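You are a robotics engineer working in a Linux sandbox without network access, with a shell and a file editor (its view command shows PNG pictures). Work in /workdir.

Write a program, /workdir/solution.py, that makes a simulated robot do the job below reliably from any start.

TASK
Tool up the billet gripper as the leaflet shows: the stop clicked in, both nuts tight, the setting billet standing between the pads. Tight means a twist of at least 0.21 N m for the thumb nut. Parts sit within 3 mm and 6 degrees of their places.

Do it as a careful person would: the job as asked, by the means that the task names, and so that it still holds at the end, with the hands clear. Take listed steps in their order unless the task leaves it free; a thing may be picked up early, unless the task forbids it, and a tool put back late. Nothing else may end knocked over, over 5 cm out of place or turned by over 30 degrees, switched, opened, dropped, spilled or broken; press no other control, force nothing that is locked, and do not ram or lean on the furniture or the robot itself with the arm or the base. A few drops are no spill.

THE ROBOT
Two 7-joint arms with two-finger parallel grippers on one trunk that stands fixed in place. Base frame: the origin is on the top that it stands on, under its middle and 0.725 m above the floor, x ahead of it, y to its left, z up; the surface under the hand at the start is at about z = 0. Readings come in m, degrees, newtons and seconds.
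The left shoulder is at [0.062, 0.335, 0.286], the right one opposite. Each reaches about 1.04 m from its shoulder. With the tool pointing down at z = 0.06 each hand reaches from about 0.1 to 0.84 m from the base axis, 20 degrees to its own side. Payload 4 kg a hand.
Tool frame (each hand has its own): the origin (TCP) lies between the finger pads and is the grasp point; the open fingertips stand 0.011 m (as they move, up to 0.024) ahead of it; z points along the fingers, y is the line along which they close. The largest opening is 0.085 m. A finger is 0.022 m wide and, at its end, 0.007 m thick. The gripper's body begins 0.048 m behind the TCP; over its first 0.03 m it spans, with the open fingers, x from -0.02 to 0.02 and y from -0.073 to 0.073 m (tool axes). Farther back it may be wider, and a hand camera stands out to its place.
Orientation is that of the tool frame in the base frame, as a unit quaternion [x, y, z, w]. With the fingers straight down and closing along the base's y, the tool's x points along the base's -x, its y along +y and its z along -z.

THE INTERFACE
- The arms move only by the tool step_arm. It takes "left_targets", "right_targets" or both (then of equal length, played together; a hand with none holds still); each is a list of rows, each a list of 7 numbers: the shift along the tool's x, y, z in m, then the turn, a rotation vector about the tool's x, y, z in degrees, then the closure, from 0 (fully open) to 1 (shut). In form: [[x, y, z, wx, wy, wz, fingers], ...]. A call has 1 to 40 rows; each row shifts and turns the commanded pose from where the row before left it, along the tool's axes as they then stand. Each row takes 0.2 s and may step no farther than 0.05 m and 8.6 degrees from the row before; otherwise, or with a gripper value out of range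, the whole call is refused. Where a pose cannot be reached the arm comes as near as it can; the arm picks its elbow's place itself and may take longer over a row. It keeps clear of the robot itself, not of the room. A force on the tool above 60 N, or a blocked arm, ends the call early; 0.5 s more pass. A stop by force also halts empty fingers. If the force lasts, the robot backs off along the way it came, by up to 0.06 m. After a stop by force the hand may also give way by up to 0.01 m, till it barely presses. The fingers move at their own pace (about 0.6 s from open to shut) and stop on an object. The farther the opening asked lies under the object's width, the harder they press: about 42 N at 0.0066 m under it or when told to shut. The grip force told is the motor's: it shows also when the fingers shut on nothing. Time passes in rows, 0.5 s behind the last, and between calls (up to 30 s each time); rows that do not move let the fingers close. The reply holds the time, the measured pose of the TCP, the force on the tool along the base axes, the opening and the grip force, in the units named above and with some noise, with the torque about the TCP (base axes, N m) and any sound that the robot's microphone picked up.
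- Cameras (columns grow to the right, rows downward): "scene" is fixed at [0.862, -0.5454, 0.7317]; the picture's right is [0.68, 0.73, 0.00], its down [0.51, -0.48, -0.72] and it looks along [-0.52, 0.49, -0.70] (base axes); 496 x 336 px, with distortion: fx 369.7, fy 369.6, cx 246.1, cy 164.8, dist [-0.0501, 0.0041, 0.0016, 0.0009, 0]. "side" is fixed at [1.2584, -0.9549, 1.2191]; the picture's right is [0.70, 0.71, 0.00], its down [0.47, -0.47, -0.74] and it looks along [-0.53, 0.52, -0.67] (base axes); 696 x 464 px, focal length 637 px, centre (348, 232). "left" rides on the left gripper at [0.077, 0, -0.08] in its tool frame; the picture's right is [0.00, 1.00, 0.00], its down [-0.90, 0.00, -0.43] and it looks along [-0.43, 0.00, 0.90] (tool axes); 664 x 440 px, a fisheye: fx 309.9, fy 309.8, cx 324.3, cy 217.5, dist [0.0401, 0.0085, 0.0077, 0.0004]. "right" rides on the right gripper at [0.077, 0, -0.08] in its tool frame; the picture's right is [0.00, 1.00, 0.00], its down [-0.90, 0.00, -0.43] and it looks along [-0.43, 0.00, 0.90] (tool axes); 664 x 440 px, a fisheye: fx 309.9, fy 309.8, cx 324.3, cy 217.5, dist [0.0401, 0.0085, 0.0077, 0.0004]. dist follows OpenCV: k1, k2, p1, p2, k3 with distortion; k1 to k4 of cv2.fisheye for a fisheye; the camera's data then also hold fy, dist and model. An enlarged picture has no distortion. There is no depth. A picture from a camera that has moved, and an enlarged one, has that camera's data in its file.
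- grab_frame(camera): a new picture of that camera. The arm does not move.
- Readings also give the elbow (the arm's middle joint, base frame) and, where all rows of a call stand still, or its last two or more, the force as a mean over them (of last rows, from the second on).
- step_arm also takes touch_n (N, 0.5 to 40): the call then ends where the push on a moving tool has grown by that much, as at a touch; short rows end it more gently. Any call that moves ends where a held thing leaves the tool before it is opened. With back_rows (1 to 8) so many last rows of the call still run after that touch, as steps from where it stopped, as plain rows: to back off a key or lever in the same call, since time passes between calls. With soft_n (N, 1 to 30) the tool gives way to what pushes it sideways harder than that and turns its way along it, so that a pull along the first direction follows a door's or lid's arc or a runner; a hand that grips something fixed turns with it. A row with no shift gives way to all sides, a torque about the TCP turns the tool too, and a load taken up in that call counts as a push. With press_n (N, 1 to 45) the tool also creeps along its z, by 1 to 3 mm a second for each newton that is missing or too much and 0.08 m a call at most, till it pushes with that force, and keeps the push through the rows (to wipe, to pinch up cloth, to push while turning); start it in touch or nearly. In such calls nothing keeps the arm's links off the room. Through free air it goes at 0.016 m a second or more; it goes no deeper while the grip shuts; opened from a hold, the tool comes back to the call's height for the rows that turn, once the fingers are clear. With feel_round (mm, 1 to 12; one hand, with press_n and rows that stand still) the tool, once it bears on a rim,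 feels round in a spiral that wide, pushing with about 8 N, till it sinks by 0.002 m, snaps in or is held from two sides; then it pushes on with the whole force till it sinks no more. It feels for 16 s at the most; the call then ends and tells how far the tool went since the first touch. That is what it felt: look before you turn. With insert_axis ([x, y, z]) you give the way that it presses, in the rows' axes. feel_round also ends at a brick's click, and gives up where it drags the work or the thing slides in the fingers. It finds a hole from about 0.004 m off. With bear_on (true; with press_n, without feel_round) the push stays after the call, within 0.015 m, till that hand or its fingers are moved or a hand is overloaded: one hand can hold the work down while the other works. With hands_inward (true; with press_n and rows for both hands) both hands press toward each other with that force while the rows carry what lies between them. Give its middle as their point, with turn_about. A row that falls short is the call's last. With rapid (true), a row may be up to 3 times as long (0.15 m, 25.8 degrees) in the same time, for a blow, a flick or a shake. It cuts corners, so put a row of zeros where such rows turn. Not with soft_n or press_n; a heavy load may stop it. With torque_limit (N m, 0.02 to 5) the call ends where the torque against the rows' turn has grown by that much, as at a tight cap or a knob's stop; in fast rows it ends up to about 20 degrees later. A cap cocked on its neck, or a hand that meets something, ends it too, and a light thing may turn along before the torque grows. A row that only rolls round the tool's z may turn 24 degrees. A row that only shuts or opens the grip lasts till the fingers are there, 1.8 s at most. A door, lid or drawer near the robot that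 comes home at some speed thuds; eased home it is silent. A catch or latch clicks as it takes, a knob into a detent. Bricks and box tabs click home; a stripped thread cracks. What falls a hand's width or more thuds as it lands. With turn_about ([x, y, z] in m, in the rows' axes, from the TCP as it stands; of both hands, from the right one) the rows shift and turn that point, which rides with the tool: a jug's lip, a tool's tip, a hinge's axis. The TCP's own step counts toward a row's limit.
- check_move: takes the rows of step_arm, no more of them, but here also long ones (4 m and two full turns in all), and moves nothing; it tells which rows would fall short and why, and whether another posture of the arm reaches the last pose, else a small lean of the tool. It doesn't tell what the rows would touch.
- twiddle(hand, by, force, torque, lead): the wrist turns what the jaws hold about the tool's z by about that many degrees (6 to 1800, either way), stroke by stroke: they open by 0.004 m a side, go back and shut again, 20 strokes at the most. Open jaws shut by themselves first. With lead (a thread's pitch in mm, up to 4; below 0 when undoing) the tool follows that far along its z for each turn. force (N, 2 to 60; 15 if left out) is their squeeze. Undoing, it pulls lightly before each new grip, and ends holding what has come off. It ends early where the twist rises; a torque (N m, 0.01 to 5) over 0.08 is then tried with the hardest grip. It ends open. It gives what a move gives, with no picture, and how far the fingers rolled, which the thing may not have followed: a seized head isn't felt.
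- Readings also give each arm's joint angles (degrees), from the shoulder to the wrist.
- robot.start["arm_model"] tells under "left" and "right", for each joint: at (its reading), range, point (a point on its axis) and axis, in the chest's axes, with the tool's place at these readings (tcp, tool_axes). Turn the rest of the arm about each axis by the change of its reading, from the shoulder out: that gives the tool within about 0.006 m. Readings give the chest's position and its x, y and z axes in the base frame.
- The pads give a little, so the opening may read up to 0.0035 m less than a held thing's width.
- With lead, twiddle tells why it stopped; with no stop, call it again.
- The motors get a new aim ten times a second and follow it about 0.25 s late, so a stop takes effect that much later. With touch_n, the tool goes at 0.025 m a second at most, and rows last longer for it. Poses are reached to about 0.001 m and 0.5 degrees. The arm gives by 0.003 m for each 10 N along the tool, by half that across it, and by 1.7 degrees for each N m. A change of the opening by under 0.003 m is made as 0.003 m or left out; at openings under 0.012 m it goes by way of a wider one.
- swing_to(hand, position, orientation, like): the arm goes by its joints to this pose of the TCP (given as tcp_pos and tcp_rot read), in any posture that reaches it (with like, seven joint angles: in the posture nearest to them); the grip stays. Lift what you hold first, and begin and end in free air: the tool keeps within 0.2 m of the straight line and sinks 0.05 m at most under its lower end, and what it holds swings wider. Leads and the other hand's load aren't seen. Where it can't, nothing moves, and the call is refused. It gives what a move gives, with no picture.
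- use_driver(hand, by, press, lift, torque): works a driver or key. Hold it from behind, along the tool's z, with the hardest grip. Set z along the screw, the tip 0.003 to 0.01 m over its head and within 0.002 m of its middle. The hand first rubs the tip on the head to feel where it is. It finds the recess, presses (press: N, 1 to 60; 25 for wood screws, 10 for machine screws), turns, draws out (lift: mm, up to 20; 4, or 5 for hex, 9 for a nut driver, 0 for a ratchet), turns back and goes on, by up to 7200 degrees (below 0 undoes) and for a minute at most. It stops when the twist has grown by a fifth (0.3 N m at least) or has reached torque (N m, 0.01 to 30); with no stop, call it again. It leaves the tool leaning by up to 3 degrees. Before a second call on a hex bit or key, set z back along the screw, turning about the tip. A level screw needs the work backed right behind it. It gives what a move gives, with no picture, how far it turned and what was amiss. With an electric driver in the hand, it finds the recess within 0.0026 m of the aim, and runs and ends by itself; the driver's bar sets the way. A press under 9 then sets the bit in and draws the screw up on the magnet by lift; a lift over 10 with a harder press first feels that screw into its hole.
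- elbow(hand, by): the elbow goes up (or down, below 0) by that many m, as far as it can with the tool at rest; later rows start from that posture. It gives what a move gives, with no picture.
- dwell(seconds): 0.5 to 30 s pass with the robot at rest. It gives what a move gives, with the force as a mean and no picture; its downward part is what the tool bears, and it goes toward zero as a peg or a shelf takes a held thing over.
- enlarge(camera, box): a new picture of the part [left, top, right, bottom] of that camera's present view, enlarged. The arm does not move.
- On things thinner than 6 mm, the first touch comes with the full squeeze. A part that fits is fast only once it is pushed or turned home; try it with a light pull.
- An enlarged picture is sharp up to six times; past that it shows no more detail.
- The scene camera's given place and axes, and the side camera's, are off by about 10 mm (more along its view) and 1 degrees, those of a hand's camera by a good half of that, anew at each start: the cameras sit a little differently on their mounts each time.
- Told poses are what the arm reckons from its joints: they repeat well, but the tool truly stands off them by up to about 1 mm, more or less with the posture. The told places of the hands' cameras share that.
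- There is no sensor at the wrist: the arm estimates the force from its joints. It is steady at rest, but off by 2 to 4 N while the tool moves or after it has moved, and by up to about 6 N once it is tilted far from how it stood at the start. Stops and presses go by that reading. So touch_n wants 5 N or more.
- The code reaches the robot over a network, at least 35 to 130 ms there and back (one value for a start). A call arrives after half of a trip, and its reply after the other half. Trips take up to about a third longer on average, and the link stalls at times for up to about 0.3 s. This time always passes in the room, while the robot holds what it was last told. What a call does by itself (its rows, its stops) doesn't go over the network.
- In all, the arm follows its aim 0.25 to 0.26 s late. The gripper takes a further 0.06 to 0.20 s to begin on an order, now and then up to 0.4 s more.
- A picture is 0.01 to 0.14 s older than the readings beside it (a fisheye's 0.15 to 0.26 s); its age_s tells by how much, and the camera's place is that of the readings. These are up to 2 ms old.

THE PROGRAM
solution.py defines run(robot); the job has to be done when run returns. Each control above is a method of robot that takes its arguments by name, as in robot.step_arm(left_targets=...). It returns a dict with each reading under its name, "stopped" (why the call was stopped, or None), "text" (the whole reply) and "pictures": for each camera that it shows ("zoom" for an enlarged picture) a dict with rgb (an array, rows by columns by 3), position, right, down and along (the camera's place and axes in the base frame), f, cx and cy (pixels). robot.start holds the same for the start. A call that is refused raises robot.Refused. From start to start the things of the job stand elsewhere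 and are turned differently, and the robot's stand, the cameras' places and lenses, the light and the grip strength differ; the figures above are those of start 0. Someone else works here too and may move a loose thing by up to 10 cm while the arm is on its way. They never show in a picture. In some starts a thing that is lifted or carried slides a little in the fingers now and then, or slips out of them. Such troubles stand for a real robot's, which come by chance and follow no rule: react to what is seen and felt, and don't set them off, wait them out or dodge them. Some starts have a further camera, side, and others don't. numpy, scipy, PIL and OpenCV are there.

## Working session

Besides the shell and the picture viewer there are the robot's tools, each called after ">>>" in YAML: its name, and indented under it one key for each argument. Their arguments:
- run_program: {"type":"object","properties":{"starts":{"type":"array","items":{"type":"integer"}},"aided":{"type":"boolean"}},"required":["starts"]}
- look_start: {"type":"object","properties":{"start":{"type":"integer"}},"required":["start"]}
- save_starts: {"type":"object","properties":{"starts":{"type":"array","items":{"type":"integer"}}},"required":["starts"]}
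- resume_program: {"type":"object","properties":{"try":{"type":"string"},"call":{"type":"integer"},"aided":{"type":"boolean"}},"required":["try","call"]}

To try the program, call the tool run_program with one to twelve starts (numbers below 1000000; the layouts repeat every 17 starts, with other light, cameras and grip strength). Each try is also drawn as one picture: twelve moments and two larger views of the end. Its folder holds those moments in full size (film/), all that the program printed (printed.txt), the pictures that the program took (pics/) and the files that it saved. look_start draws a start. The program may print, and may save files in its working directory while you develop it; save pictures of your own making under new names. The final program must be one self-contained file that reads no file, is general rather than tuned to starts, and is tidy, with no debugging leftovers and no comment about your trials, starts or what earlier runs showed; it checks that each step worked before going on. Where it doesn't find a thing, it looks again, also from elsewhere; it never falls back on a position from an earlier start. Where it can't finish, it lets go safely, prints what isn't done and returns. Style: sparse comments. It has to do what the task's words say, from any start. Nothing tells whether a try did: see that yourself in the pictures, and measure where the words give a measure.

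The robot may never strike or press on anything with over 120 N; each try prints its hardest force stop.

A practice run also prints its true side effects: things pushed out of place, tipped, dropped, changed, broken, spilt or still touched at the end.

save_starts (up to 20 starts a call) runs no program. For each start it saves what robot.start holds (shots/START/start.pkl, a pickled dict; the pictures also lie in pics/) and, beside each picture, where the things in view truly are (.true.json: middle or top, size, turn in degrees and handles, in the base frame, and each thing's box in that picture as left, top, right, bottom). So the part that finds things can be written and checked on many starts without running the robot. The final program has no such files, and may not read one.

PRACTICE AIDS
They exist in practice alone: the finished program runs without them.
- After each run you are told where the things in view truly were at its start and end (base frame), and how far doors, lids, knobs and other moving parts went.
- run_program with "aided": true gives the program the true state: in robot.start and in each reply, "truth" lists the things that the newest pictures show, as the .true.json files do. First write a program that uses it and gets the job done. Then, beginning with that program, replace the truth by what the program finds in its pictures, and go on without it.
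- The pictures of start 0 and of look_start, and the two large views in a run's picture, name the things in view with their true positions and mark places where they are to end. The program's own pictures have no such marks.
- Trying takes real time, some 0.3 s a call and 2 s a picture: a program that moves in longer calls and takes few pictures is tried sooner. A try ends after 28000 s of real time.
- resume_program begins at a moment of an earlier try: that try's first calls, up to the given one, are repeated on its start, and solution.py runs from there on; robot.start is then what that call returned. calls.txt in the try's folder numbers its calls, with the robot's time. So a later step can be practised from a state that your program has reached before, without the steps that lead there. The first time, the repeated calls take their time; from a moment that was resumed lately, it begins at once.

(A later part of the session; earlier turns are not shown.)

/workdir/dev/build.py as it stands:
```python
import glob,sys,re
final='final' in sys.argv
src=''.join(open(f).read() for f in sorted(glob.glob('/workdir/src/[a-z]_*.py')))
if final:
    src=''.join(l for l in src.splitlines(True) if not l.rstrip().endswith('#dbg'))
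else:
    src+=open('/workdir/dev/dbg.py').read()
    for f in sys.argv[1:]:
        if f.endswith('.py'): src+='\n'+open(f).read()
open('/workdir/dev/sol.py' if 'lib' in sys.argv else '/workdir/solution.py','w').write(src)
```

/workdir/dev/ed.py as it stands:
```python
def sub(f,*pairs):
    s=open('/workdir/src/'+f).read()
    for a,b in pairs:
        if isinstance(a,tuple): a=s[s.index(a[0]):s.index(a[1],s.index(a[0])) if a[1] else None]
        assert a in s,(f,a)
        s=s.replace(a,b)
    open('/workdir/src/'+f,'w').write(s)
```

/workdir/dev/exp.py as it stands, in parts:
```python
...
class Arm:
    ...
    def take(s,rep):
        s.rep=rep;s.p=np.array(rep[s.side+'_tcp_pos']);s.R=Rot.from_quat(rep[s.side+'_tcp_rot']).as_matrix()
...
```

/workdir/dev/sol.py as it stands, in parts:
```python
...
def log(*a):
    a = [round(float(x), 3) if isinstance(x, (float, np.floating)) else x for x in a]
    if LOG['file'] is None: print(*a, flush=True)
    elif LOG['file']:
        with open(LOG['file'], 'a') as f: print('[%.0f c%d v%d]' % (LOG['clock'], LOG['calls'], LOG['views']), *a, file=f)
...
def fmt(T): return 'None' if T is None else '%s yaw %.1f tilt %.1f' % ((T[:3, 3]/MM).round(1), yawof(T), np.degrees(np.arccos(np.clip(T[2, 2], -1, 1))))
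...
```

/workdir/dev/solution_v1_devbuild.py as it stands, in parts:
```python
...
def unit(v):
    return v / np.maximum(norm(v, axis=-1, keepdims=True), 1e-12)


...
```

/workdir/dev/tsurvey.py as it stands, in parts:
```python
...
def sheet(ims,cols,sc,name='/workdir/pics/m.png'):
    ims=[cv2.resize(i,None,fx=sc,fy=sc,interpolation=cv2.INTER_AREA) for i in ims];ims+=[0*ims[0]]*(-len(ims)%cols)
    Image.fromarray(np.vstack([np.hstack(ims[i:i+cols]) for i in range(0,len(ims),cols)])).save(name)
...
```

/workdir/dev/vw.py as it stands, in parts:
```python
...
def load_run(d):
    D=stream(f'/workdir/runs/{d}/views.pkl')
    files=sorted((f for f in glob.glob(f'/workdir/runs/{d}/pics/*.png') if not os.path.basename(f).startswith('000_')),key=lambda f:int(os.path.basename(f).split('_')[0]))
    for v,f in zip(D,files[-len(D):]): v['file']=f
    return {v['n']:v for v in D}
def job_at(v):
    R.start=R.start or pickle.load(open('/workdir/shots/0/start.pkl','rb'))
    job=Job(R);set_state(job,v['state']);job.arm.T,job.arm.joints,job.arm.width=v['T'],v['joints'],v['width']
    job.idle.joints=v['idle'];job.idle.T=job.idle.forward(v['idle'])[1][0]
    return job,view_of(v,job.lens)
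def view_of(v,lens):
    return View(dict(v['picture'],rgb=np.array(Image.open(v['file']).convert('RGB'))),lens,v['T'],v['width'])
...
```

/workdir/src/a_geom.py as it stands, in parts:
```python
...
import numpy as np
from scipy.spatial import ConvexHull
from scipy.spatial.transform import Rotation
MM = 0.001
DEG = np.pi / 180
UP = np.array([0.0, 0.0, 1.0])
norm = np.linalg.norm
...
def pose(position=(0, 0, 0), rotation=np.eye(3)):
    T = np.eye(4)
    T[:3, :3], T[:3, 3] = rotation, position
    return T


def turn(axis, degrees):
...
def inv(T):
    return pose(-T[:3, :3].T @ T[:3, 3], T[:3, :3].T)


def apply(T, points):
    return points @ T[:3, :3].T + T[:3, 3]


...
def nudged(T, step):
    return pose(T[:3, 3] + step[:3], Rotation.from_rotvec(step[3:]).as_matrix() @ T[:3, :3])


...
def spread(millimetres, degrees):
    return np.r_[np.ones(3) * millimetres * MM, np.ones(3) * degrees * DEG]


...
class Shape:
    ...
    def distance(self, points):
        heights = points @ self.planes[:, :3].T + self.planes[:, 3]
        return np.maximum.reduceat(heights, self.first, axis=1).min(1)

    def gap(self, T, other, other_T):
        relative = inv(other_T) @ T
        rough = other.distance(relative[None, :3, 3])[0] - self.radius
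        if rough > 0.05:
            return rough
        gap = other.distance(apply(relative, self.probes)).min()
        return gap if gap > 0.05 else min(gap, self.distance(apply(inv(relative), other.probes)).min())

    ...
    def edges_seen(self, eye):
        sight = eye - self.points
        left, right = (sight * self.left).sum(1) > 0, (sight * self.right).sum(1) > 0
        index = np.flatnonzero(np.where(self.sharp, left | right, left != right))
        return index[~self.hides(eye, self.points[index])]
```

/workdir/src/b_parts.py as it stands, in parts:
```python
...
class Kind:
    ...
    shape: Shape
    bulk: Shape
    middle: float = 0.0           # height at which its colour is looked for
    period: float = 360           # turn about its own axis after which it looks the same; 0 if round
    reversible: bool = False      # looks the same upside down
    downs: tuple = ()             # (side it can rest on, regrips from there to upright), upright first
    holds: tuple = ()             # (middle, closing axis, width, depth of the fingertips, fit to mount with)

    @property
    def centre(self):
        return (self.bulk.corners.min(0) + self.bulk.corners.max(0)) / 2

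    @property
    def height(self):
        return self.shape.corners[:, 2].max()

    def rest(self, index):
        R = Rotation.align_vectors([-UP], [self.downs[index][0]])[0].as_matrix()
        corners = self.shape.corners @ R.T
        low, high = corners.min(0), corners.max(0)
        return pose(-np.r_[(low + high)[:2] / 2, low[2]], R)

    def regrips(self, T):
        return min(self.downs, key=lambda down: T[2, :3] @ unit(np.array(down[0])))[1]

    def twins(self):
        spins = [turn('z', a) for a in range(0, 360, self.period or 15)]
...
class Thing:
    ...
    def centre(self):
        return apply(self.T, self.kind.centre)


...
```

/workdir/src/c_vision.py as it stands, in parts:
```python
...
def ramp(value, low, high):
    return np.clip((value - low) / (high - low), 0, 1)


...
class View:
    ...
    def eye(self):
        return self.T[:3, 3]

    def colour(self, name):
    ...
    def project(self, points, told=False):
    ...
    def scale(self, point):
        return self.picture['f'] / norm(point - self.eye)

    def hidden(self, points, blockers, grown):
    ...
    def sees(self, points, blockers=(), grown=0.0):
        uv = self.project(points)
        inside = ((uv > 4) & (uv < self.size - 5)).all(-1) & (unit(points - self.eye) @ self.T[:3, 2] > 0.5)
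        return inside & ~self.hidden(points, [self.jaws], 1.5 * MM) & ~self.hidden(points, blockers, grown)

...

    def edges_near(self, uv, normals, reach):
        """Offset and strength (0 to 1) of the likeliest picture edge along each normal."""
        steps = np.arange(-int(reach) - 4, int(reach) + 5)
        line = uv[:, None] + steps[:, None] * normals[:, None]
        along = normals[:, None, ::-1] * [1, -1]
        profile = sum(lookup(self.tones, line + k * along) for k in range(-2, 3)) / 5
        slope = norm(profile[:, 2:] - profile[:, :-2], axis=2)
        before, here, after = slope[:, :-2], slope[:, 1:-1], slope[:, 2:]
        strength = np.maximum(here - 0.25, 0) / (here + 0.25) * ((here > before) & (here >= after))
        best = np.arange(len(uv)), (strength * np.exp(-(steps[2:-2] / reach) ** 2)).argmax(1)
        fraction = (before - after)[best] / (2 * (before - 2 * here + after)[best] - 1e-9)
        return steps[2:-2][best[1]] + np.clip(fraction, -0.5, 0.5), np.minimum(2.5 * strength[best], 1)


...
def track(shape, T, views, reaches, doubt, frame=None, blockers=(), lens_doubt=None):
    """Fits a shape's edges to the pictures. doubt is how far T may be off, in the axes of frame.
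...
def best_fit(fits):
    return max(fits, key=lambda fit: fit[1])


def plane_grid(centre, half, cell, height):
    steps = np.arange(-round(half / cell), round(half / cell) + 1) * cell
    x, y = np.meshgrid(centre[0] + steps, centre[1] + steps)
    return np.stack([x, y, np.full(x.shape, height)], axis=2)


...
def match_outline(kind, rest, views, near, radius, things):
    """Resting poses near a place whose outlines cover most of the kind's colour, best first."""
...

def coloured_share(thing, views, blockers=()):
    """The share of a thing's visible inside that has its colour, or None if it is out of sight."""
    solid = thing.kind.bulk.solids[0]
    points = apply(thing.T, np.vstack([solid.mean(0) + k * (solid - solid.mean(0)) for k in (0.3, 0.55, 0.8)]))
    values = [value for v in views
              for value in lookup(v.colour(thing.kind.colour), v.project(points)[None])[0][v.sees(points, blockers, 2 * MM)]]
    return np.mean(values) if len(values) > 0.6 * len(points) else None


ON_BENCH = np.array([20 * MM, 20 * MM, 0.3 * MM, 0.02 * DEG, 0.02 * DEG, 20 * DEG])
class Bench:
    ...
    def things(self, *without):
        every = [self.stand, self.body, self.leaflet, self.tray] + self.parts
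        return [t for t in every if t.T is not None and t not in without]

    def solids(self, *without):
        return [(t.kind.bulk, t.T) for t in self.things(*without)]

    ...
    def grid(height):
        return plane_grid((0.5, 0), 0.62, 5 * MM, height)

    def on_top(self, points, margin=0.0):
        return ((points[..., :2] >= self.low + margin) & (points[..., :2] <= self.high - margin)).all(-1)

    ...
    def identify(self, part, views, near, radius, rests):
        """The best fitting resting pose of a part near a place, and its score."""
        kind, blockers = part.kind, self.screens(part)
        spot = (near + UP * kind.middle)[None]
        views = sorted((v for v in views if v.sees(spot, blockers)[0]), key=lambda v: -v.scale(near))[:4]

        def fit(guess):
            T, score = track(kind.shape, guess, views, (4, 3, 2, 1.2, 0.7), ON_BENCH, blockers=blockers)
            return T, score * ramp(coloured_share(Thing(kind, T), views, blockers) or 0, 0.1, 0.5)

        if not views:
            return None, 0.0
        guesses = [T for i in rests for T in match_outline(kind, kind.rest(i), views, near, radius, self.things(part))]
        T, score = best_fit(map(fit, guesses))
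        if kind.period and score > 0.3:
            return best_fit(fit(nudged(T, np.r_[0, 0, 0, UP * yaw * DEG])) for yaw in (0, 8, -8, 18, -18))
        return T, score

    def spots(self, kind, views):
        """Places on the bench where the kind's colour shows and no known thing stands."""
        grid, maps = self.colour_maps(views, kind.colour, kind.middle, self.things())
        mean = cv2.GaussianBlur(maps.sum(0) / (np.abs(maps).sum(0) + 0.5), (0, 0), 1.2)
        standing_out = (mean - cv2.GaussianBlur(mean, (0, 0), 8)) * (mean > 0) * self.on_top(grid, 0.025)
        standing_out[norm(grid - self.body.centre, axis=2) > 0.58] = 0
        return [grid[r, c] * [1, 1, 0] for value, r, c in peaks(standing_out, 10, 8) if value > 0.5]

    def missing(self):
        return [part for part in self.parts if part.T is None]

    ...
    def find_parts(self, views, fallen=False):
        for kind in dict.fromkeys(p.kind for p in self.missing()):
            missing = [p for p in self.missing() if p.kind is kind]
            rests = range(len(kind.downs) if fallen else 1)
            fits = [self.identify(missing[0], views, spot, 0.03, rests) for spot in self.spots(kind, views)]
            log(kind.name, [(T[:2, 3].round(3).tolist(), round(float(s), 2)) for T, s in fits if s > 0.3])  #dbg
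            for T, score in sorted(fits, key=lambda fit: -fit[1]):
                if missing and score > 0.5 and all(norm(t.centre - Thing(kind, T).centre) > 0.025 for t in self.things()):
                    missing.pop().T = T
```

```bash
cd /workdir && cp -r src dev/src_v2 && cp solution.py dev/solution_v2_devbuild.py && python3 dev/build.py lib && cd dev && cat > t1.py <<'E'
from vw import *
D=load_run('011_start37')
ims=[]
for n in (50,51,52,29):
    job,v=job_at(D[n])
    dx, dy = (cv2.Sobel(v.tones, -1, *order) for order in ((1, 0), (0, 1)))
    e=cv2.Canny((16*dx).astype(np.int16), (16*dy).astype(np.int16), 16*1.2, 16*2.4, L2gradient=True)
    ims+=[v.picture['rgb'],np.dstack([e]*3)]
sheet(ims,2,.9)
E
python3 t1.py
```

```text
(no output)
```

View /workdir/pics/m.png

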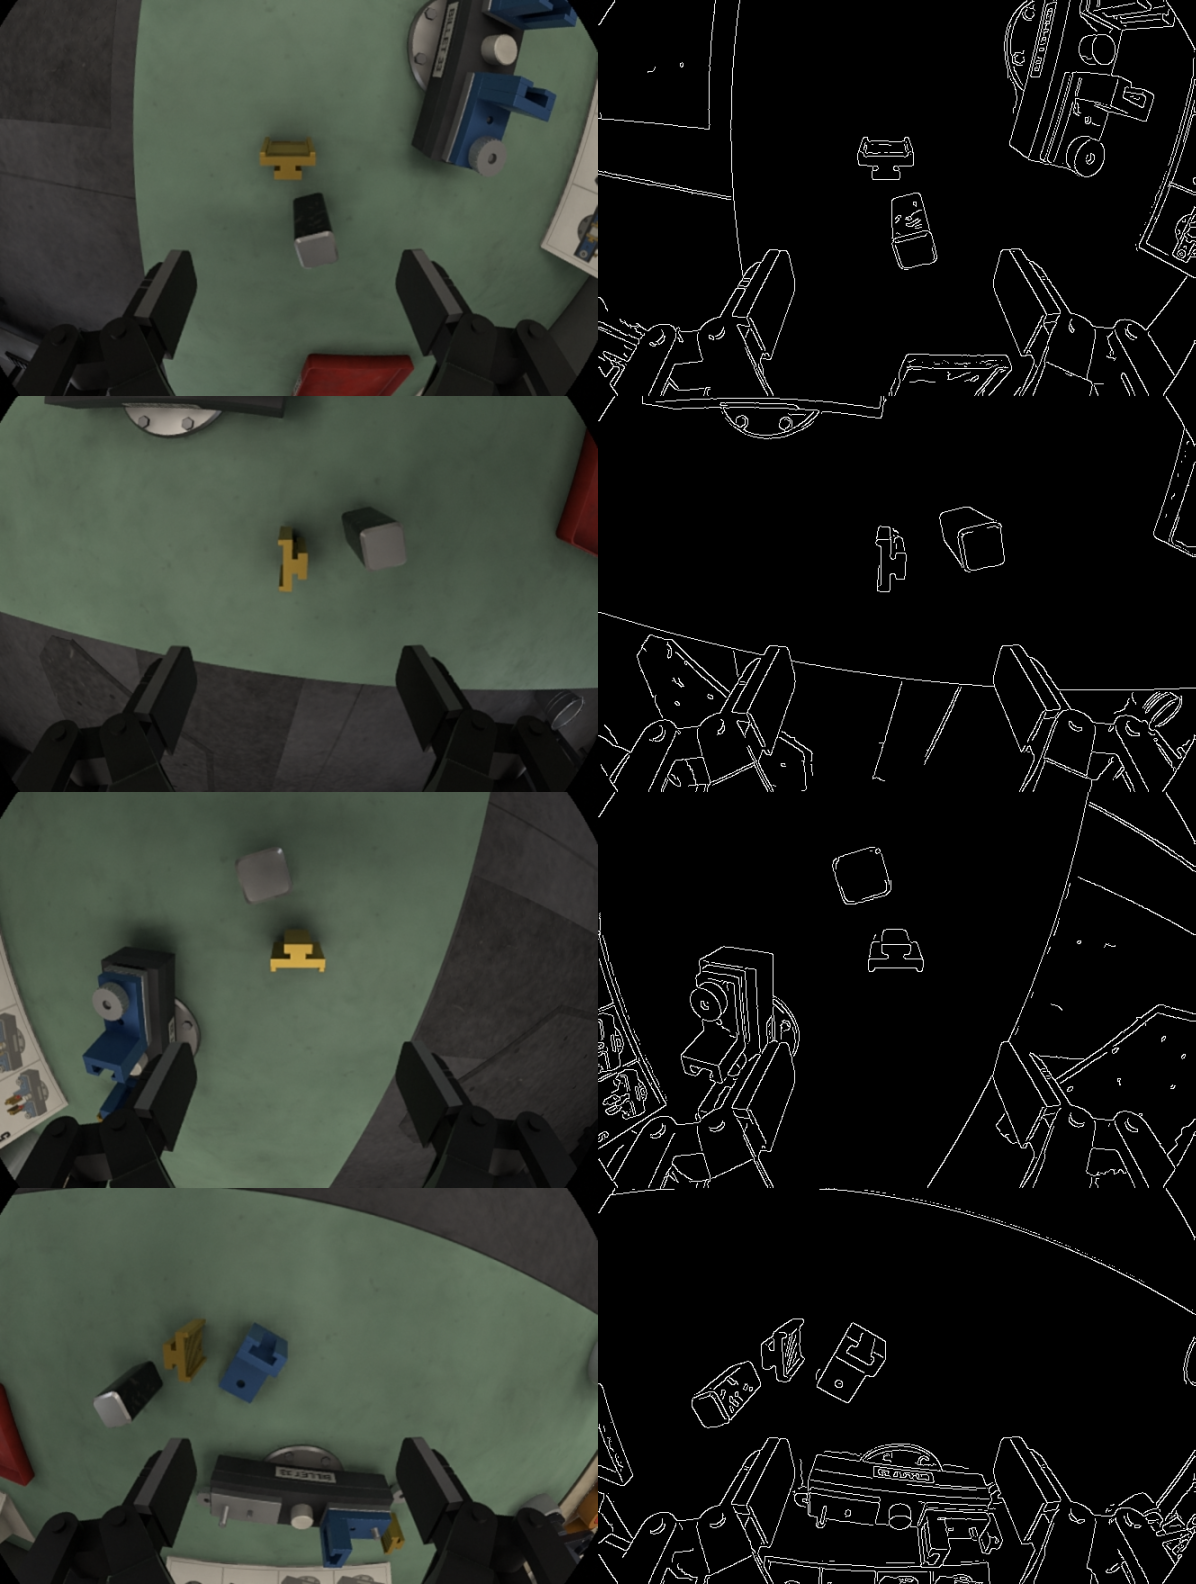

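```bash
cd /workdir/dev && cat > e1.py <<'E'
from ed import sub
sub('c_vision.py',
('''    def edges_near(self, uv, normals, reach):''','''    def strange_edges(self, colour, known):
        """Where edges of a colour show that no known shape explains: one mask for each of eight directions."""
        dx, dy = (cv2.Sobel(self.tones, -1, *order) for order in ((1, 0), (0, 1)))
        edges = cv2.Canny((16 * dx).astype(np.int16), (16 * dy).astype(np.int16), 19, 38, L2gradient=True)
        for shape, T in known:
            points = apply(T, shape.points[shape.edges_seen(apply(inv(T), self.eye))])
            for uv in self.project(points[self.sees(points, known, -0.3 * MM)]):
                cv2.circle(edges, uv.round().astype(int).tolist(), 2, 0, -1)
        edges = (edges > 0) & (cv2.dilate(self.colour(colour), np.ones((5, 5))) > 0.5)
        doubled = np.arctan2(2 * (dx * dy).sum(2), (dx ** 2 - dy ** 2).sum(2))
        return np.array([edges & (np.cos(doubled - k * np.pi / 4) > 0.7) for k in range(8)])

    def edges_near(self, uv, normals, reach):'''),
('''def coloured_share(''','''def match_edges(kind, masks, near):
    """Poses of any attitude round a point whose edges lie closest to those in the views' masks, best first."""
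    centres = np.vstack([plane_grid(near, 0.8 * kind.size, 0.1 * kind.size, near[2] + dz).reshape(-1, 3)
                         for dz in np.arange(-24, 25, 8) * MM])
    attitudes = kind.attitudes()
    scores = np.zeros((len(attitudes), len(centres)), np.float32)
    for view, mask in masks.items():
        blur = (MM + 0.05 * kind.size) * view.scale(near)
        closeness = np.exp(-0.5 * (np.array([distance_transform_edt(~m) for m in mask], np.float32) / blur) ** 2)
        strides = np.array([1, view.size[0]])
        pixels = view.project(centres).round().astype(int) @ strides
        for score, attitude in zip(scores, attitudes):
            T = pose(near) @ attitude
            index = kind.shape.edges_seen(apply(inv(T), view.eye))
            some = index[np.linspace(0, len(index) - 1, 60).astype(int)]
            points = apply(T, kind.shape.points[some])
            uv = view.project(points)
            du, dv = (view.project(points + 1e-4 * kind.shape.tangents[some] @ T[:3, :3].T) - uv).T
            direction = np.round(np.arctan2(-du, dv) * 8 / np.pi).astype(int) % 8
            offsets = (uv - view.project(near)).round().astype(int) @ strides + direction * mask[0].size
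            score += (closeness.take(pixels[:, None] + offsets, mode='clip') - 0.3) @ np.hypot(du, dv) * len(index)
    return [pose(centres[scores[i].argmax()]) @ attitudes[i] for i in np.argsort(-scores.max(1))[:16]]


def best_views(views, point, blockers):
    return sorted((v for v in views if v.sees(point[None], blockers)[0]), key=lambda v: -v.scale(point))[:4]


def fit_part(kind, guess, views, doubt, blockers):
    T, score = track(kind.shape, guess, views, (4, 3, 2, 1.2, 0.7), doubt, pose(Thing(kind, guess).centre), blockers)
    return T, score * ramp(coloured_share(Thing(kind, T), views, blockers) or 0, 0.1, 0.5)


def coloured_share('''),
(('''        spot = (near + UP * kind.middle)[None]''','''    def spots('''),'''        views = best_views(views, near + UP * kind.middle, blockers)
        if not views:
            return None, 0.0
        guesses = [T for i in rests for T in match_outline(kind, kind.rest(i), views, near, radius, self.things(part))]
        T, score = best_fit(fit_part(kind, guess, views, ON_BENCH, blockers) for guess in guesses)
        if kind.period and score > 0.3:
            guesses = [nudged(T, np.r_[0, 0, 0, UP * yaw * DEG]) for yaw in (0, 8, -8, 18, -18)]
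            return best_fit(fit_part(kind, guess, views, ON_BENCH, blockers) for guess in guesses)
        return T, score

'''),
('''                    missing.pop().T = T
''','''                    missing.pop().T = T

    def find_stray(self, part, views):
        """Looks for a part that lies on or leans against other things, in any attitude."""
        kind, screens = part.kind, self.screens()
        points = np.vstack([self.grid(z)[::2, ::2].reshape(-1, 3) for z in np.arange(0.012, 0.18, 0.015)])
        points = points[self.on_top(points, 0.03)]
        gaps = {thing: thing.kind.bulk.distance(apply(inv(thing.T), points)) for thing in self.things()}
        room = np.min([gap - 0.02 * (thing in (self.leaflet, self.stand)) for thing, gap in gaps.items()], axis=0)
        support = np.min([points[:, 2]] + [gaps[thing] for thing in self.things(self.leaflet, self.stand)], axis=0)
        points = points[(room > 4 * MM) & (support < kind.size)]
        masks = {view: view.strange_edges(kind.colour, screens) for view in views}
        total, count = np.zeros((2, len(points)))
        for view, mask in masks.items():
            seen = view.sees(points, self.solids()) & (norm(points - view.eye, axis=1) < 0.5)
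            density = cv2.GaussianBlur(mask.any(0).astype(np.float32), (0, 0), 0.5 * kind.size * view.scale(view.eye * [1, 1, 0]))
            total[seen] += np.sqrt(density[tuple(view.project(points[seen]).astype(int).T[::-1])])
            count += seen
        merit, best = total / (count + 1), (None, 0.55)
        for _ in range(8):
            near = points[merit.argmax()]
            chosen = best_views(views, near, screens)
            if merit.max() > 0.08 and len(chosen) > 1 and best[1] < 0.72:
                guesses = match_edges(kind, {view: masks[view] for view in chosen}, near)
                for _ in range(2):
                    fits = [fit_part(kind, guess, chosen, spread(10, 15), screens) for guess in guesses]
                    guesses = [T for T, _ in sorted(fits, key=lambda fit: -fit[1])[:5]]
                log('stray', kind.name, near / MM, merit.max(), fmt(best_fit(fits)[0]), sorted(round(float(f[1]), 2) for f in fits))  #dbg
                best = best_fit([best] + fits)
            merit[norm((points - near) * [1, 1, 0.6], axis=1) < kind.size] = 0
        part.T = best[0]
'''))
sub('a_geom.py',('from scipy.spatial import ConvexHull','from scipy.ndimage import distance_transform_edt\nfrom scipy.spatial import ConvexHull'))
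sub('b_parts.py',('''    def rest(self, index):''','''    @property
    def size(self):
        return norm(self.shape.corners - self.centre, axis=1).max()

    def attitudes(self):
        """Evenly spread turns of the part about its centre."""
        tilts = np.arccos(np.linspace(1, -1, 100)[:51 if self.reversible else 100]) / DEG
        return [turn('z', 137.5 * i) @ turn('y', tilt) @ turn('z', spin) @ pose(-self.centre)
                for i, tilt in enumerate(tilts) for spin in range(0, self.period or 1, 18)]

    def rest(self, index):'''))
E
python3 e1.py && python3 build.py lib && cat > t2.py <<'E'
from vw import *
D=load_run('011_start37')
for ns,idx in (((50,51,52),range(8)),((28,29,30),(1,3,4))):
  for i in idx:
    job,_=job_at(D[ns[-1]+1]);b=job.bench;V=[view_of(D[n],job.lens) for n in ns]
    p=b.parts[i];T0=p.T;p.T=None;t=time.time();print('---',p.kind.name,fmt(T0))
    b.find_stray(p,V);print('=>',fmt(p.T),round(time.time()-t))
E
python3 t2.py
```

```text
--- gripper finger [562.7 -68.1  65.2] yaw -180.0 tilt 0.0
stray gripper finger [540. -80. 117.] 0.159 [562.  -67.   64.1] yaw -180.0 tilt 0.2 [0.32, 0.91, 0.91, 0.91, 0.91]
=> [562.  -67.   64.1] yaw -180.0 tilt 0.2 6
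--- gripper finger [437.3 -67.7  65. ] yaw -0.2 tilt 0.0
stray gripper finger [ 550. -100.  132.] 0.093 [ 503.1 -130.4  154.2] yaw 121.8 tilt 97.9 [0.19, 0.21, 0.23, 0.23, 0.31]
stray gripper finger [440.  60.  12.] 0.081 [420.2  30.4   8.4] yaw 119.0 tilt 90.3 [0.0, 0.0, 0.0, 0.0, 0.23]
=> None 11
--- jaw pad [349.3   1.2   0.2] yaw -171.0 tilt 0.0
=> None 1
--- jaw pad [ 634.2 -214.9    0.2] yaw 9.7 tilt 0.0
stray jaw pad [ 630. -220.   27.] 0.193 [ 634.3 -214.9    0.2] yaw 9.7 tilt 0.2 [0.91, 0.91, 0.91, 0.91, 0.91]
=> [ 634.3 -214.9    0.2] yaw 9.7 tilt 0.2 4
--- setting billet [ 694.8 -180.     0.3] yaw 114.8 tilt 0.0
stray setting billet [580. -10. 147.] 0.23 [608.5 -27.6 159.5] yaw -81.7 tilt 75.2 [0.46, 0.48, 0.53, 0.56, 0.59]
stray setting billet [540. -40. 147.] 0.204 [583.5   6.2 135.2] yaw -82.3 tilt 69.9 [0.48, 0.53, 0.53, 0.56, 0.57]
stray setting billet [510. 120.  42.] 0.201 [521.4 127.5  55.3] yaw -108.7 tilt 79.3 [0.56, 0.58, 0.61, 0.64, 0.66]
stray setting billet [ 490. -110.   42.] 0.186 [477.  -86.2  24.2] yaw 23.5 tilt 49.9 [0.35, 0.36, 0.38, 0.38, 0.52]
stray setting billet [560. 130.  42.] 0.175 [590.8 154.3  41.5] yaw -78.9 tilt 96.4 [0.44, 0.52, 0.56, 0.58, 0.85]
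=> [590.8 154.3  41.5] yaw -78.9 tilt 96.4 6
--- end stop [499.8 -68.   43.6] yaw -180.0 tilt 0.0
stray end stop [ 530. -110.   27.] 0.244 [ 542.8 -109.6   44.5] yaw -36.2 tilt 138.8 [0.34, 0.36, 0.38, 0.41, 0.42]
stray end stop [ 490. -110.   42.] 0.231 [ 471.8 -112.8   -2.3] yaw 66.2 tilt 35.1 [0.0, 0.38, 0.39, 0.47, 0.54]
stray end stop [ 510. -110.   57.] 0.208 [ 535.9 -115.2   49.2] yaw -5.0 tilt 108.9 [0.37, 0.38, 0.39, 0.39, 0.42]
stray end stop [ 470. -110.   27.] 0.202 [479.3 -91.9  -3. ] yaw -120.1 tilt 30.5 [0.0, 0.38, 0.42, 0.46, 0.48]
stray end stop [ 550. -110.   72.] 0.19 [534.5 -96.3  87.3] yaw 63.2 tilt 109.7 [0.36, 0.36, 0.36, 0.38, 0.43]
stray end stop [510. 140.  12.] 0.189 [492.  159.5  42.9] yaw 94.6 tilt 148.3 [0.52, 0.54, 0.55, 0.56, 0.64]
stray end stop [490. -70.  72.] 0.187 [499.5 -67.2  42.5] yaw 136.0 tilt 1.1 [0.67, 0.82, 0.83, 0.83, 0.84]
=> [499.5 -67.2  42.5] yaw 136.0 tilt 1.1 6
--- thumb nut [585.  -67.8  76.8] yaw 0.0 tilt 0.0
stray thumb nut [ 530. -110.   27.] 0.251 [ 523.2 -108.9   18.1] yaw 110.6 tilt 63.5 [0.36, 0.4, 0.44, 0.44, 0.48]
stray thumb nut [ 490. -110.   42.] 0.235 [ 501.4 -118.2   52.3] yaw 104.1 tilt 79.6 [0.42, 0.45, 0.48, 0.5, 0.56]
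stray thumb nut [ 510. -110.   57.] 0.209 [ 503.8 -115.5   50.5] yaw 88.6 tilt 58.9 [0.42, 0.43, 0.45, 0.52, 0.55]
stray thumb nut [ 530. -110.   57.] 0.201 [ 525.4 -108.3   74.9] yaw 129.1 tilt 99.8 [0.42, 0.44, 0.47, 0.5, 0.5]
stray thumb nut [ 470. -110.   27.] 0.199 [ 479.9 -112.4    8.1] yaw 87.2 tilt 61.0 [0.44, 0.5, 0.51, 0.54, 0.56]
stray thumb nut [510. 140.  12.] 0.189 [531.2 125.   34.4] yaw 90.2 tilt 37.9 [0.39, 0.56, 0.57, 0.67, 0.68]
stray thumb nut [ 550. -110.   72.] 0.189 [ 535.  -110.3   41.5] yaw 113.2 tilt 64.5 [0.34, 0.36, 0.37, 0.39, 0.4]
stray thumb nut [590. 150.  12.] 0.181 [602.8 126.1  40. ] yaw 95.9 tilt 37.3 [0.41, 0.42, 0.43, 0.56, 0.58]
=> [531.2 125.   34.4] yaw 90.2 tilt 37.9 7
--- thumb nut [414.8 -68.1  77.1] yaw -180.0 tilt 0.0
stray thumb nut [ 530. -110.   27.] 0.251 [ 523.2 -108.9   18.1] yaw 110.6 tilt 63.5 [0.36, 0.4, 0.44, 0.44, 0.48]
stray thumb nut [ 490. -110.   42.] 0.235 [ 501.4 -118.2   52.3] yaw 104.1 tilt 79.6 [0.42, 0.45, 0.48, 0.5, 0.56]
stray thumb nut [ 510. -110.   57.] 0.209 [ 503.8 -115.5   50.5] yaw 88.6 tilt 58.9 [0.42, 0.43, 0.45, 0.52, 0.55]
stray thumb nut [ 530. -110.   57.] 0.201 [ 525.4 -108.3   74.9] yaw 129.1 tilt 99.8 [0.42, 0.44, 0.47, 0.5, 0.5]
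stray thumb nut [ 470. -110.   27.] 0.199 [ 479.9 -112.4    8.1] yaw 87.2 tilt 61.0 [0.44, 0.5, 0.51, 0.54, 0.56]
stray thumb nut [510. 140.  12.] 0.189 [531.2 125.   34.4] yaw 90.2 tilt 37.9 [0.39, 0.56, 0.57, 0.67, 0.68]
stray thumb nut [ 550. -110.   72.] 0.189 [ 535.  -110.3   41.5] yaw 113.2 tilt 64.5 [0.34, 0.36, 0.37, 0.39, 0.4]
stray thumb nut [590. 150.  12.] 0.181 [602.8 126.1  40. ] yaw 95.9 tilt 37.3 [0.41, 0.42, 0.43, 0.56, 0.58]
=> [531.2 125.   34.4] yaw 90.2 tilt 37.9 7
--- gripper finger [437.9 -67.7  65. ] yaw -0.2 tilt 0.0
stray gripper finger [460. -50.  87.] 0.176 [437.1 -66.3  64.2] yaw 0.4 tilt 0.1 [0.68, 0.9, 0.9, 0.9, 0.9]
=> [437.1 -66.3  64.2] yaw 0.4 tilt 0.1 8
--- jaw pad [ 639.6 -230.5    0.8] yaw 6.4 tilt 0.0
stray jaw pad [ 640. -230.   27.] 0.213 [ 641.  -230.4   -0. ] yaw 5.2 tilt 0.8 [0.85, 0.85, 0.86, 0.86, 0.86]
=> [ 641.  -230.4   -0. ] yaw 5.2 tilt 0.8 4
--- setting billet [ 694.8 -180.     0.3] yaw 114.8 tilt 0.0
stray setting billet [490. -50. 147.] 0.216 [551.  -41.  154.9] yaw -81.3 tilt 75.0 [0.5, 0.5, 0.53, 0.55, 0.6]
stray setting billet [ 500. -110.   42.] 0.206 [463.3 -86.4  -5.2] yaw 29.0 tilt 58.6 [0.36, 0.39, 0.4, 0.4, 0.42]
stray setting billet [470. -10. 117.] 0.204 [484.   30.3 105.7] yaw 25.3 tilt 60.5 [0.0, 0.5, 0.61, 0.64, 0.67]
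stray setting billet [ 520. -140.   87.] 0.189 [491.1 -93.7  41. ] yaw 6.8 tilt 49.4 [0.25, 0.26, 0.26, 0.27, 0.27]
stray setting billet [ 680. -190.   72.] 0.176 [ 696.1 -179.6   -0.4] yaw 26.0 tilt 0.5 [0.39, 0.4, 0.83, 0.83, 0.83]
=> [ 696.1 -179.6   -0.4] yaw 26.0 tilt 0.5 7
```

```bash
cd /workdir/dev && cat > e2.py <<'E'
from ed import sub
sub('c_vision.py',
(('''    def strange_edges(''','''    def edges_near('''),'''    def rays(self):
        """The direction in which each pixel of a fisheye picture looks."""
        p, angles = self.picture, np.linspace(0, 1.6, 200)
        flat = (np.dstack(np.meshgrid(*map(np.arange, self.size))) - [p['cx'], p['cy']]) / p['f']
        angle = np.interp(norm(flat, axis=2), angles * np.polyval([*p['dist'][::-1], 1], angles ** 2), angles)
        return np.dstack([unit(flat) * np.sin(angle)[..., None], np.cos(angle)]) @ self.T[:3, :3].T

'''),
(('''def match_edges(''','''def best_views('''),'''class Strange:
    """The edges of one colour in a view that no known thing explains, sorted into eight directions."""

    def __init__(self, view, colour, bench):
        self.view, self.known = view, bench.screens()
        dx, dy = (cv2.Sobel(view.tones, -1, *order) for order in ((1, 0), (0, 1)))
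        edges = cv2.Canny((16 * dx).astype(np.int16), (16 * dy).astype(np.int16), 19, 38, L2gradient=True)
        for shape, T in self.known:
            points = apply(T, shape.points[shape.edges_seen(apply(inv(T), view.eye))])
            for uv in view.project(points[view.sees(points, self.known, -0.3 * MM)]):
                cv2.circle(edges, uv.round().astype(int).tolist(), 2, 0, -1)
        self.edges = (edges > 0) & (cv2.dilate(view.colour(colour), np.ones((5, 5))) > 0.5)
        rays = view.rays()[self.edges]
        ground = view.eye + rays * view.eye[2] / np.maximum(-rays[:, 2:], 0.1)
        clutter = [view.jaws] + bench.solids(bench.body, *bench.parts)
        self.edges[self.edges] = bench.on_top(ground, 0.01) & ~view.hidden(ground, clutter, 4 * MM)
        doubled = np.arctan2(2 * (dx * dy).sum(2), (dx ** 2 - dy ** 2).sum(2))
        self.distances = np.float32([distance_transform_edt(~self.edges | (np.cos(doubled - k * np.pi / 4) < 0.7)) for k in range(8)])

    def cells(self, points):
        return self.view.project(points).round().astype(int) @ [1, self.view.size[0]]

    def density(self, points, size):
        blurred = cv2.GaussianBlur(np.float32(self.edges), (0, 0), size * self.view.scale(self.view.eye * [1, 1, 0]))
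        return blurred.take(self.cells(points), mode='clip')

    def outline(self, shape, T, count):
        """Some visible edge points of a shape, their cells in the distance maps, and the lengths they stand for."""
        index = shape.edges_seen(apply(inv(T), self.view.eye))
        some = index[np.linspace(0, len(index) - 1, count).astype(int)]
        points = apply(T, shape.points[some])
        du, dv = (self.view.project(points + 1e-4 * shape.tangents[some] @ T[:3, :3].T) - self.view.project(points)).T
        direction = np.round(np.arctan2(-du, dv) * 8 / np.pi).astype(int) % 8
        return points, self.cells(points) + direction * self.edges.size, np.hypot(du, dv) * len(index)

    def match(self, kind, attitudes, centres):
        """How well the kind's edges fit, for each attitude and each centre."""
        near = centres.mean(0)
        closeness = np.exp(-0.5 * (self.distances / float((MM + 0.05 * kind.size) * self.view.scale(near))) ** 2) - 0.3
        shifts = (self.cells(centres) - self.cells(near))[:, None]
        outlines = (self.outline(kind.shape, pose(near) @ attitude, 60) for attitude in attitudes)
        return np.array([closeness.take(shifts + cells, mode='clip') @ lengths for _, cells, lengths in outlines])

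    def hits(self, shape, T):
        points, cells, _ = self.outline(shape, T, 200)
        return self.distances.take(cells[self.view.sees(points, self.known, -0.3 * MM)]) < 1.5


'''),
(('''    def find_stray(''',None),'''    def could_rest(self, kind, T):
        gaps = [kind.shape.gap(T, *screen) for screen in self.screens()]
        return abs(min(gaps + [apply(T, kind.shape.corners)[:, 2].min()])) < 5 * MM

    def find_stray(self, part, views):
        """Looks for a part that lies on or leans against other things, in any attitude."""
        kind, screens = part.kind, self.screens()
        points = np.vstack([self.grid(z)[::2, ::2].reshape(-1, 3) for z in np.arange(0.012, 0.18, 0.015)])
        room = np.min([shape.distance(apply(inv(T), points)) for shape, T in self.solids()], axis=0)
        points = points[self.on_top(points, 0.03) & (room > 4 * MM) & (np.minimum(room, points[:, 2]) < kind.size)]
        strange = {view: Strange(view, kind.colour, self) for view in views}
        seen = np.array([view.sees(points, self.solids()) & (norm(points - view.eye, axis=1) < 0.5) for view in views])
        merit = (seen * np.sqrt([s.density(points, kind.size / 2) for s in strange.values()])).sum(0) / (seen.sum(0) + 1)
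        best = (None, 0.55)
        for _ in range(30):
            near = points[merit.argmax()]
            chosen = best_views(views, near, screens)
            if merit.max() > 0.08 and len(chosen) > 1 and best[1] < 0.7:
                attitudes = kind.attitudes()
                centres = np.vstack([plane_grid(near, 0.8 * kind.size, 0.1 * kind.size, near[2] + dz).reshape(-1, 3)
                                     for dz in np.arange(-24, 25, 8) * MM])
                scores = sum(strange[view].match(kind, attitudes, centres) for view in chosen)
                fits = [(pose(centres[scores[i].argmax()]) @ attitudes[i], 0) for i in np.argsort(-scores.max(1))[:16]]
                for _ in range(2):
                    fits = sorted((fit_part(kind, T, chosen, spread(10, 15), screens) for T, _ in fits), key=lambda fit: -fit[1])[:5]
                fits = [(T, np.sqrt(score * np.concatenate([strange[view].hits(kind.shape, T) for view in chosen]).mean()))
                        for T, score in fits if score > 0.4 and self.could_rest(kind, T)]
                if fits: log('stray', kind.name, near / MM, merit.max(), fmt(best_fit(fits)[0]), best_fit(fits)[1])  #dbg
                best = best_fit([best] + fits)
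            merit[norm((points - near) * [1, 1, 0.6], axis=1) < kind.size] = 0
        part.T = best[0]
'''))
E
python3 e2.py && python3 build.py lib && python3 t2.py
```

```text
--- gripper finger [562.7 -68.1  65.2] yaw -180.0 tilt 0.0
=> None 34
--- gripper finger [437.3 -67.7  65. ] yaw -0.2 tilt 0.0
=> None 1
--- jaw pad [349.3   1.2   0.2] yaw -171.0 tilt 0.0
=> None 1
--- jaw pad [ 634.2 -214.9    0.2] yaw 9.7 tilt 0.0
stray jaw pad [ 630. -220.   27.] 0.193 [ 634.3 -214.9    0.2] yaw 9.7 tilt 0.2 0.903
=> [ 634.3 -214.9    0.2] yaw 9.7 tilt 0.2 4
--- setting billet [ 694.8 -180.     0.3] yaw 114.8 tilt 0.0
stray setting billet [ 700. -180.   42.] 0.157 [ 695.1 -179.9   -0.8] yaw 25.6 tilt 0.1 0.7
=> [ 695.1 -179.9   -0.8] yaw 25.6 tilt 0.1 4
--- end stop [499.8 -68.   43.6] yaw -180.0 tilt 0.0
stray end stop [ 530. -110.   42.] 0.219 [ 531.6 -113.1   35.9] yaw 157.4 tilt 82.3 0.349
stray end stop [ 510. -110.   57.] 0.206 [ 501.3 -116.1   40.2] yaw -155.9 tilt 93.6 0.341
stray end stop [ 480. -130.   27.] 0.15 [ 470.8 -109.3   10.8] yaw -29.8 tilt 23.9 0.326
stray end stop [ 560. -100.   72.] 0.126 [ 545.8 -114.6   55. ] yaw -78.6 tilt 161.8 0.228
=> None 9
--- thumb nut [585.  -67.8  76.8] yaw 0.0 tilt 0.0
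stray thumb nut [ 490. -110.   42.] 0.236 [ 501.4 -118.2   52.3] yaw 104.1 tilt 79.6 0.517
stray thumb nut [ 530. -110.   42.] 0.226 [ 523.1 -100.6   58.4] yaw 100.4 tilt 117.5 0.433
stray thumb nut [ 510. -110.   57.] 0.207 [ 511.  -102.3   41.6] yaw 77.3 tilt 124.0 0.356
stray thumb nut [ 470. -110.   27.] 0.2 [ 483.6 -115.3   49.7] yaw 76.8 tilt 60.7 0.36
stray thumb nut [ 530. -120.   12.] 0.166 [ 523.6 -101.1   22.4] yaw -49.8 tilt 77.3 0.282
stray thumb nut [ 540. -110.   72.] 0.161 [ 523.7 -118.4   52.1] yaw 137.3 tilt 72.1 0.374
stray thumb nut [ 510. -110.   27.] 0.158 [ 502.5 -117.8   50.8] yaw 65.3 tilt 78.4 0.507
stray thumb nut [ 490. -110.   72.] 0.15 [500.  -99.1  55.5] yaw 86.4 tilt 117.6 0.46
stray thumb nut [ 480. -130.   27.] 0.15 [ 489.7 -104.1   24.6] yaw -97.6 tilt 78.4 0.398
stray thumb nut [600. -90.  87.] 0.115 [580.8 -73.7  97.2] yaw 29.9 tilt 84.3 0.359
stray thumb nut [ 550. -110.   12.] 0.107 [ 532.8 -102.2   24.6] yaw 120.8 tilt 96.0 0.243
=> None 13
--- thumb nut [414.8 -68.1  77.1] yaw -180.0 tilt 0.0
stray thumb nut [ 490. -110.   42.] 0.236 [ 501.4 -118.2   52.3] yaw 104.1 tilt 79.6 0.517
stray thumb nut [ 530. -110.   42.] 0.226 [ 523.1 -100.6   58.4] yaw 100.4 tilt 117.5 0.433
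stray thumb nut [ 510. -110.   57.] 0.207 [ 511.  -102.3   41.6] yaw 77.3 tilt 124.0 0.356
stray thumb nut [ 470. -110.   27.] 0.2 [ 483.6 -115.3   49.7] yaw 76.8 tilt 60.7 0.36
stray thumb nut [ 530. -120.   12.] 0.166 [ 523.6 -101.1   22.4] yaw -49.8 tilt 77.3 0.282
stray thumb nut [ 540. -110.   72.] 0.161 [ 523.7 -118.4   52.1] yaw 137.3 tilt 72.1 0.374
stray thumb nut [ 510. -110.   27.] 0.158 [ 502.5 -117.8   50.8] yaw 65.3 tilt 78.4 0.507
stray thumb nut [ 490. -110.   72.] 0.15 [500.  -99.1  55.5] yaw 86.4 tilt 117.6 0.46
stray thumb nut [ 480. -130.   27.] 0.15 [ 489.7 -104.1   24.6] yaw -97.6 tilt 78.4 0.398
stray thumb nut [ 550. -110.   12.] 0.107 [ 532.8 -102.2   24.6] yaw 120.8 tilt 96.0 0.243
=> None 11
--- gripper finger [437.9 -67.7  65. ] yaw -0.2 tilt 0.0
=> None 72
--- jaw pad [ 639.6 -230.5    0.8] yaw 6.4 tilt 0.0
stray jaw pad [ 640. -230.   27.] 0.213 [ 641.  -230.4   -0. ] yaw 5.2 tilt 0.8 0.822
=> [ 641.  -230.4   -0. ] yaw 5.2 tilt 0.8 4
--- setting billet [ 694.8 -180.     0.3] yaw 114.8 tilt 0.0
stray setting billet [ 680. -190.   72.] 0.175 [ 696.1 -179.6   -0.4] yaw 26.0 tilt 0.5 0.751
=> [ 696.1 -179.6   -0.4] yaw 26.0 tilt 0.5 4
```

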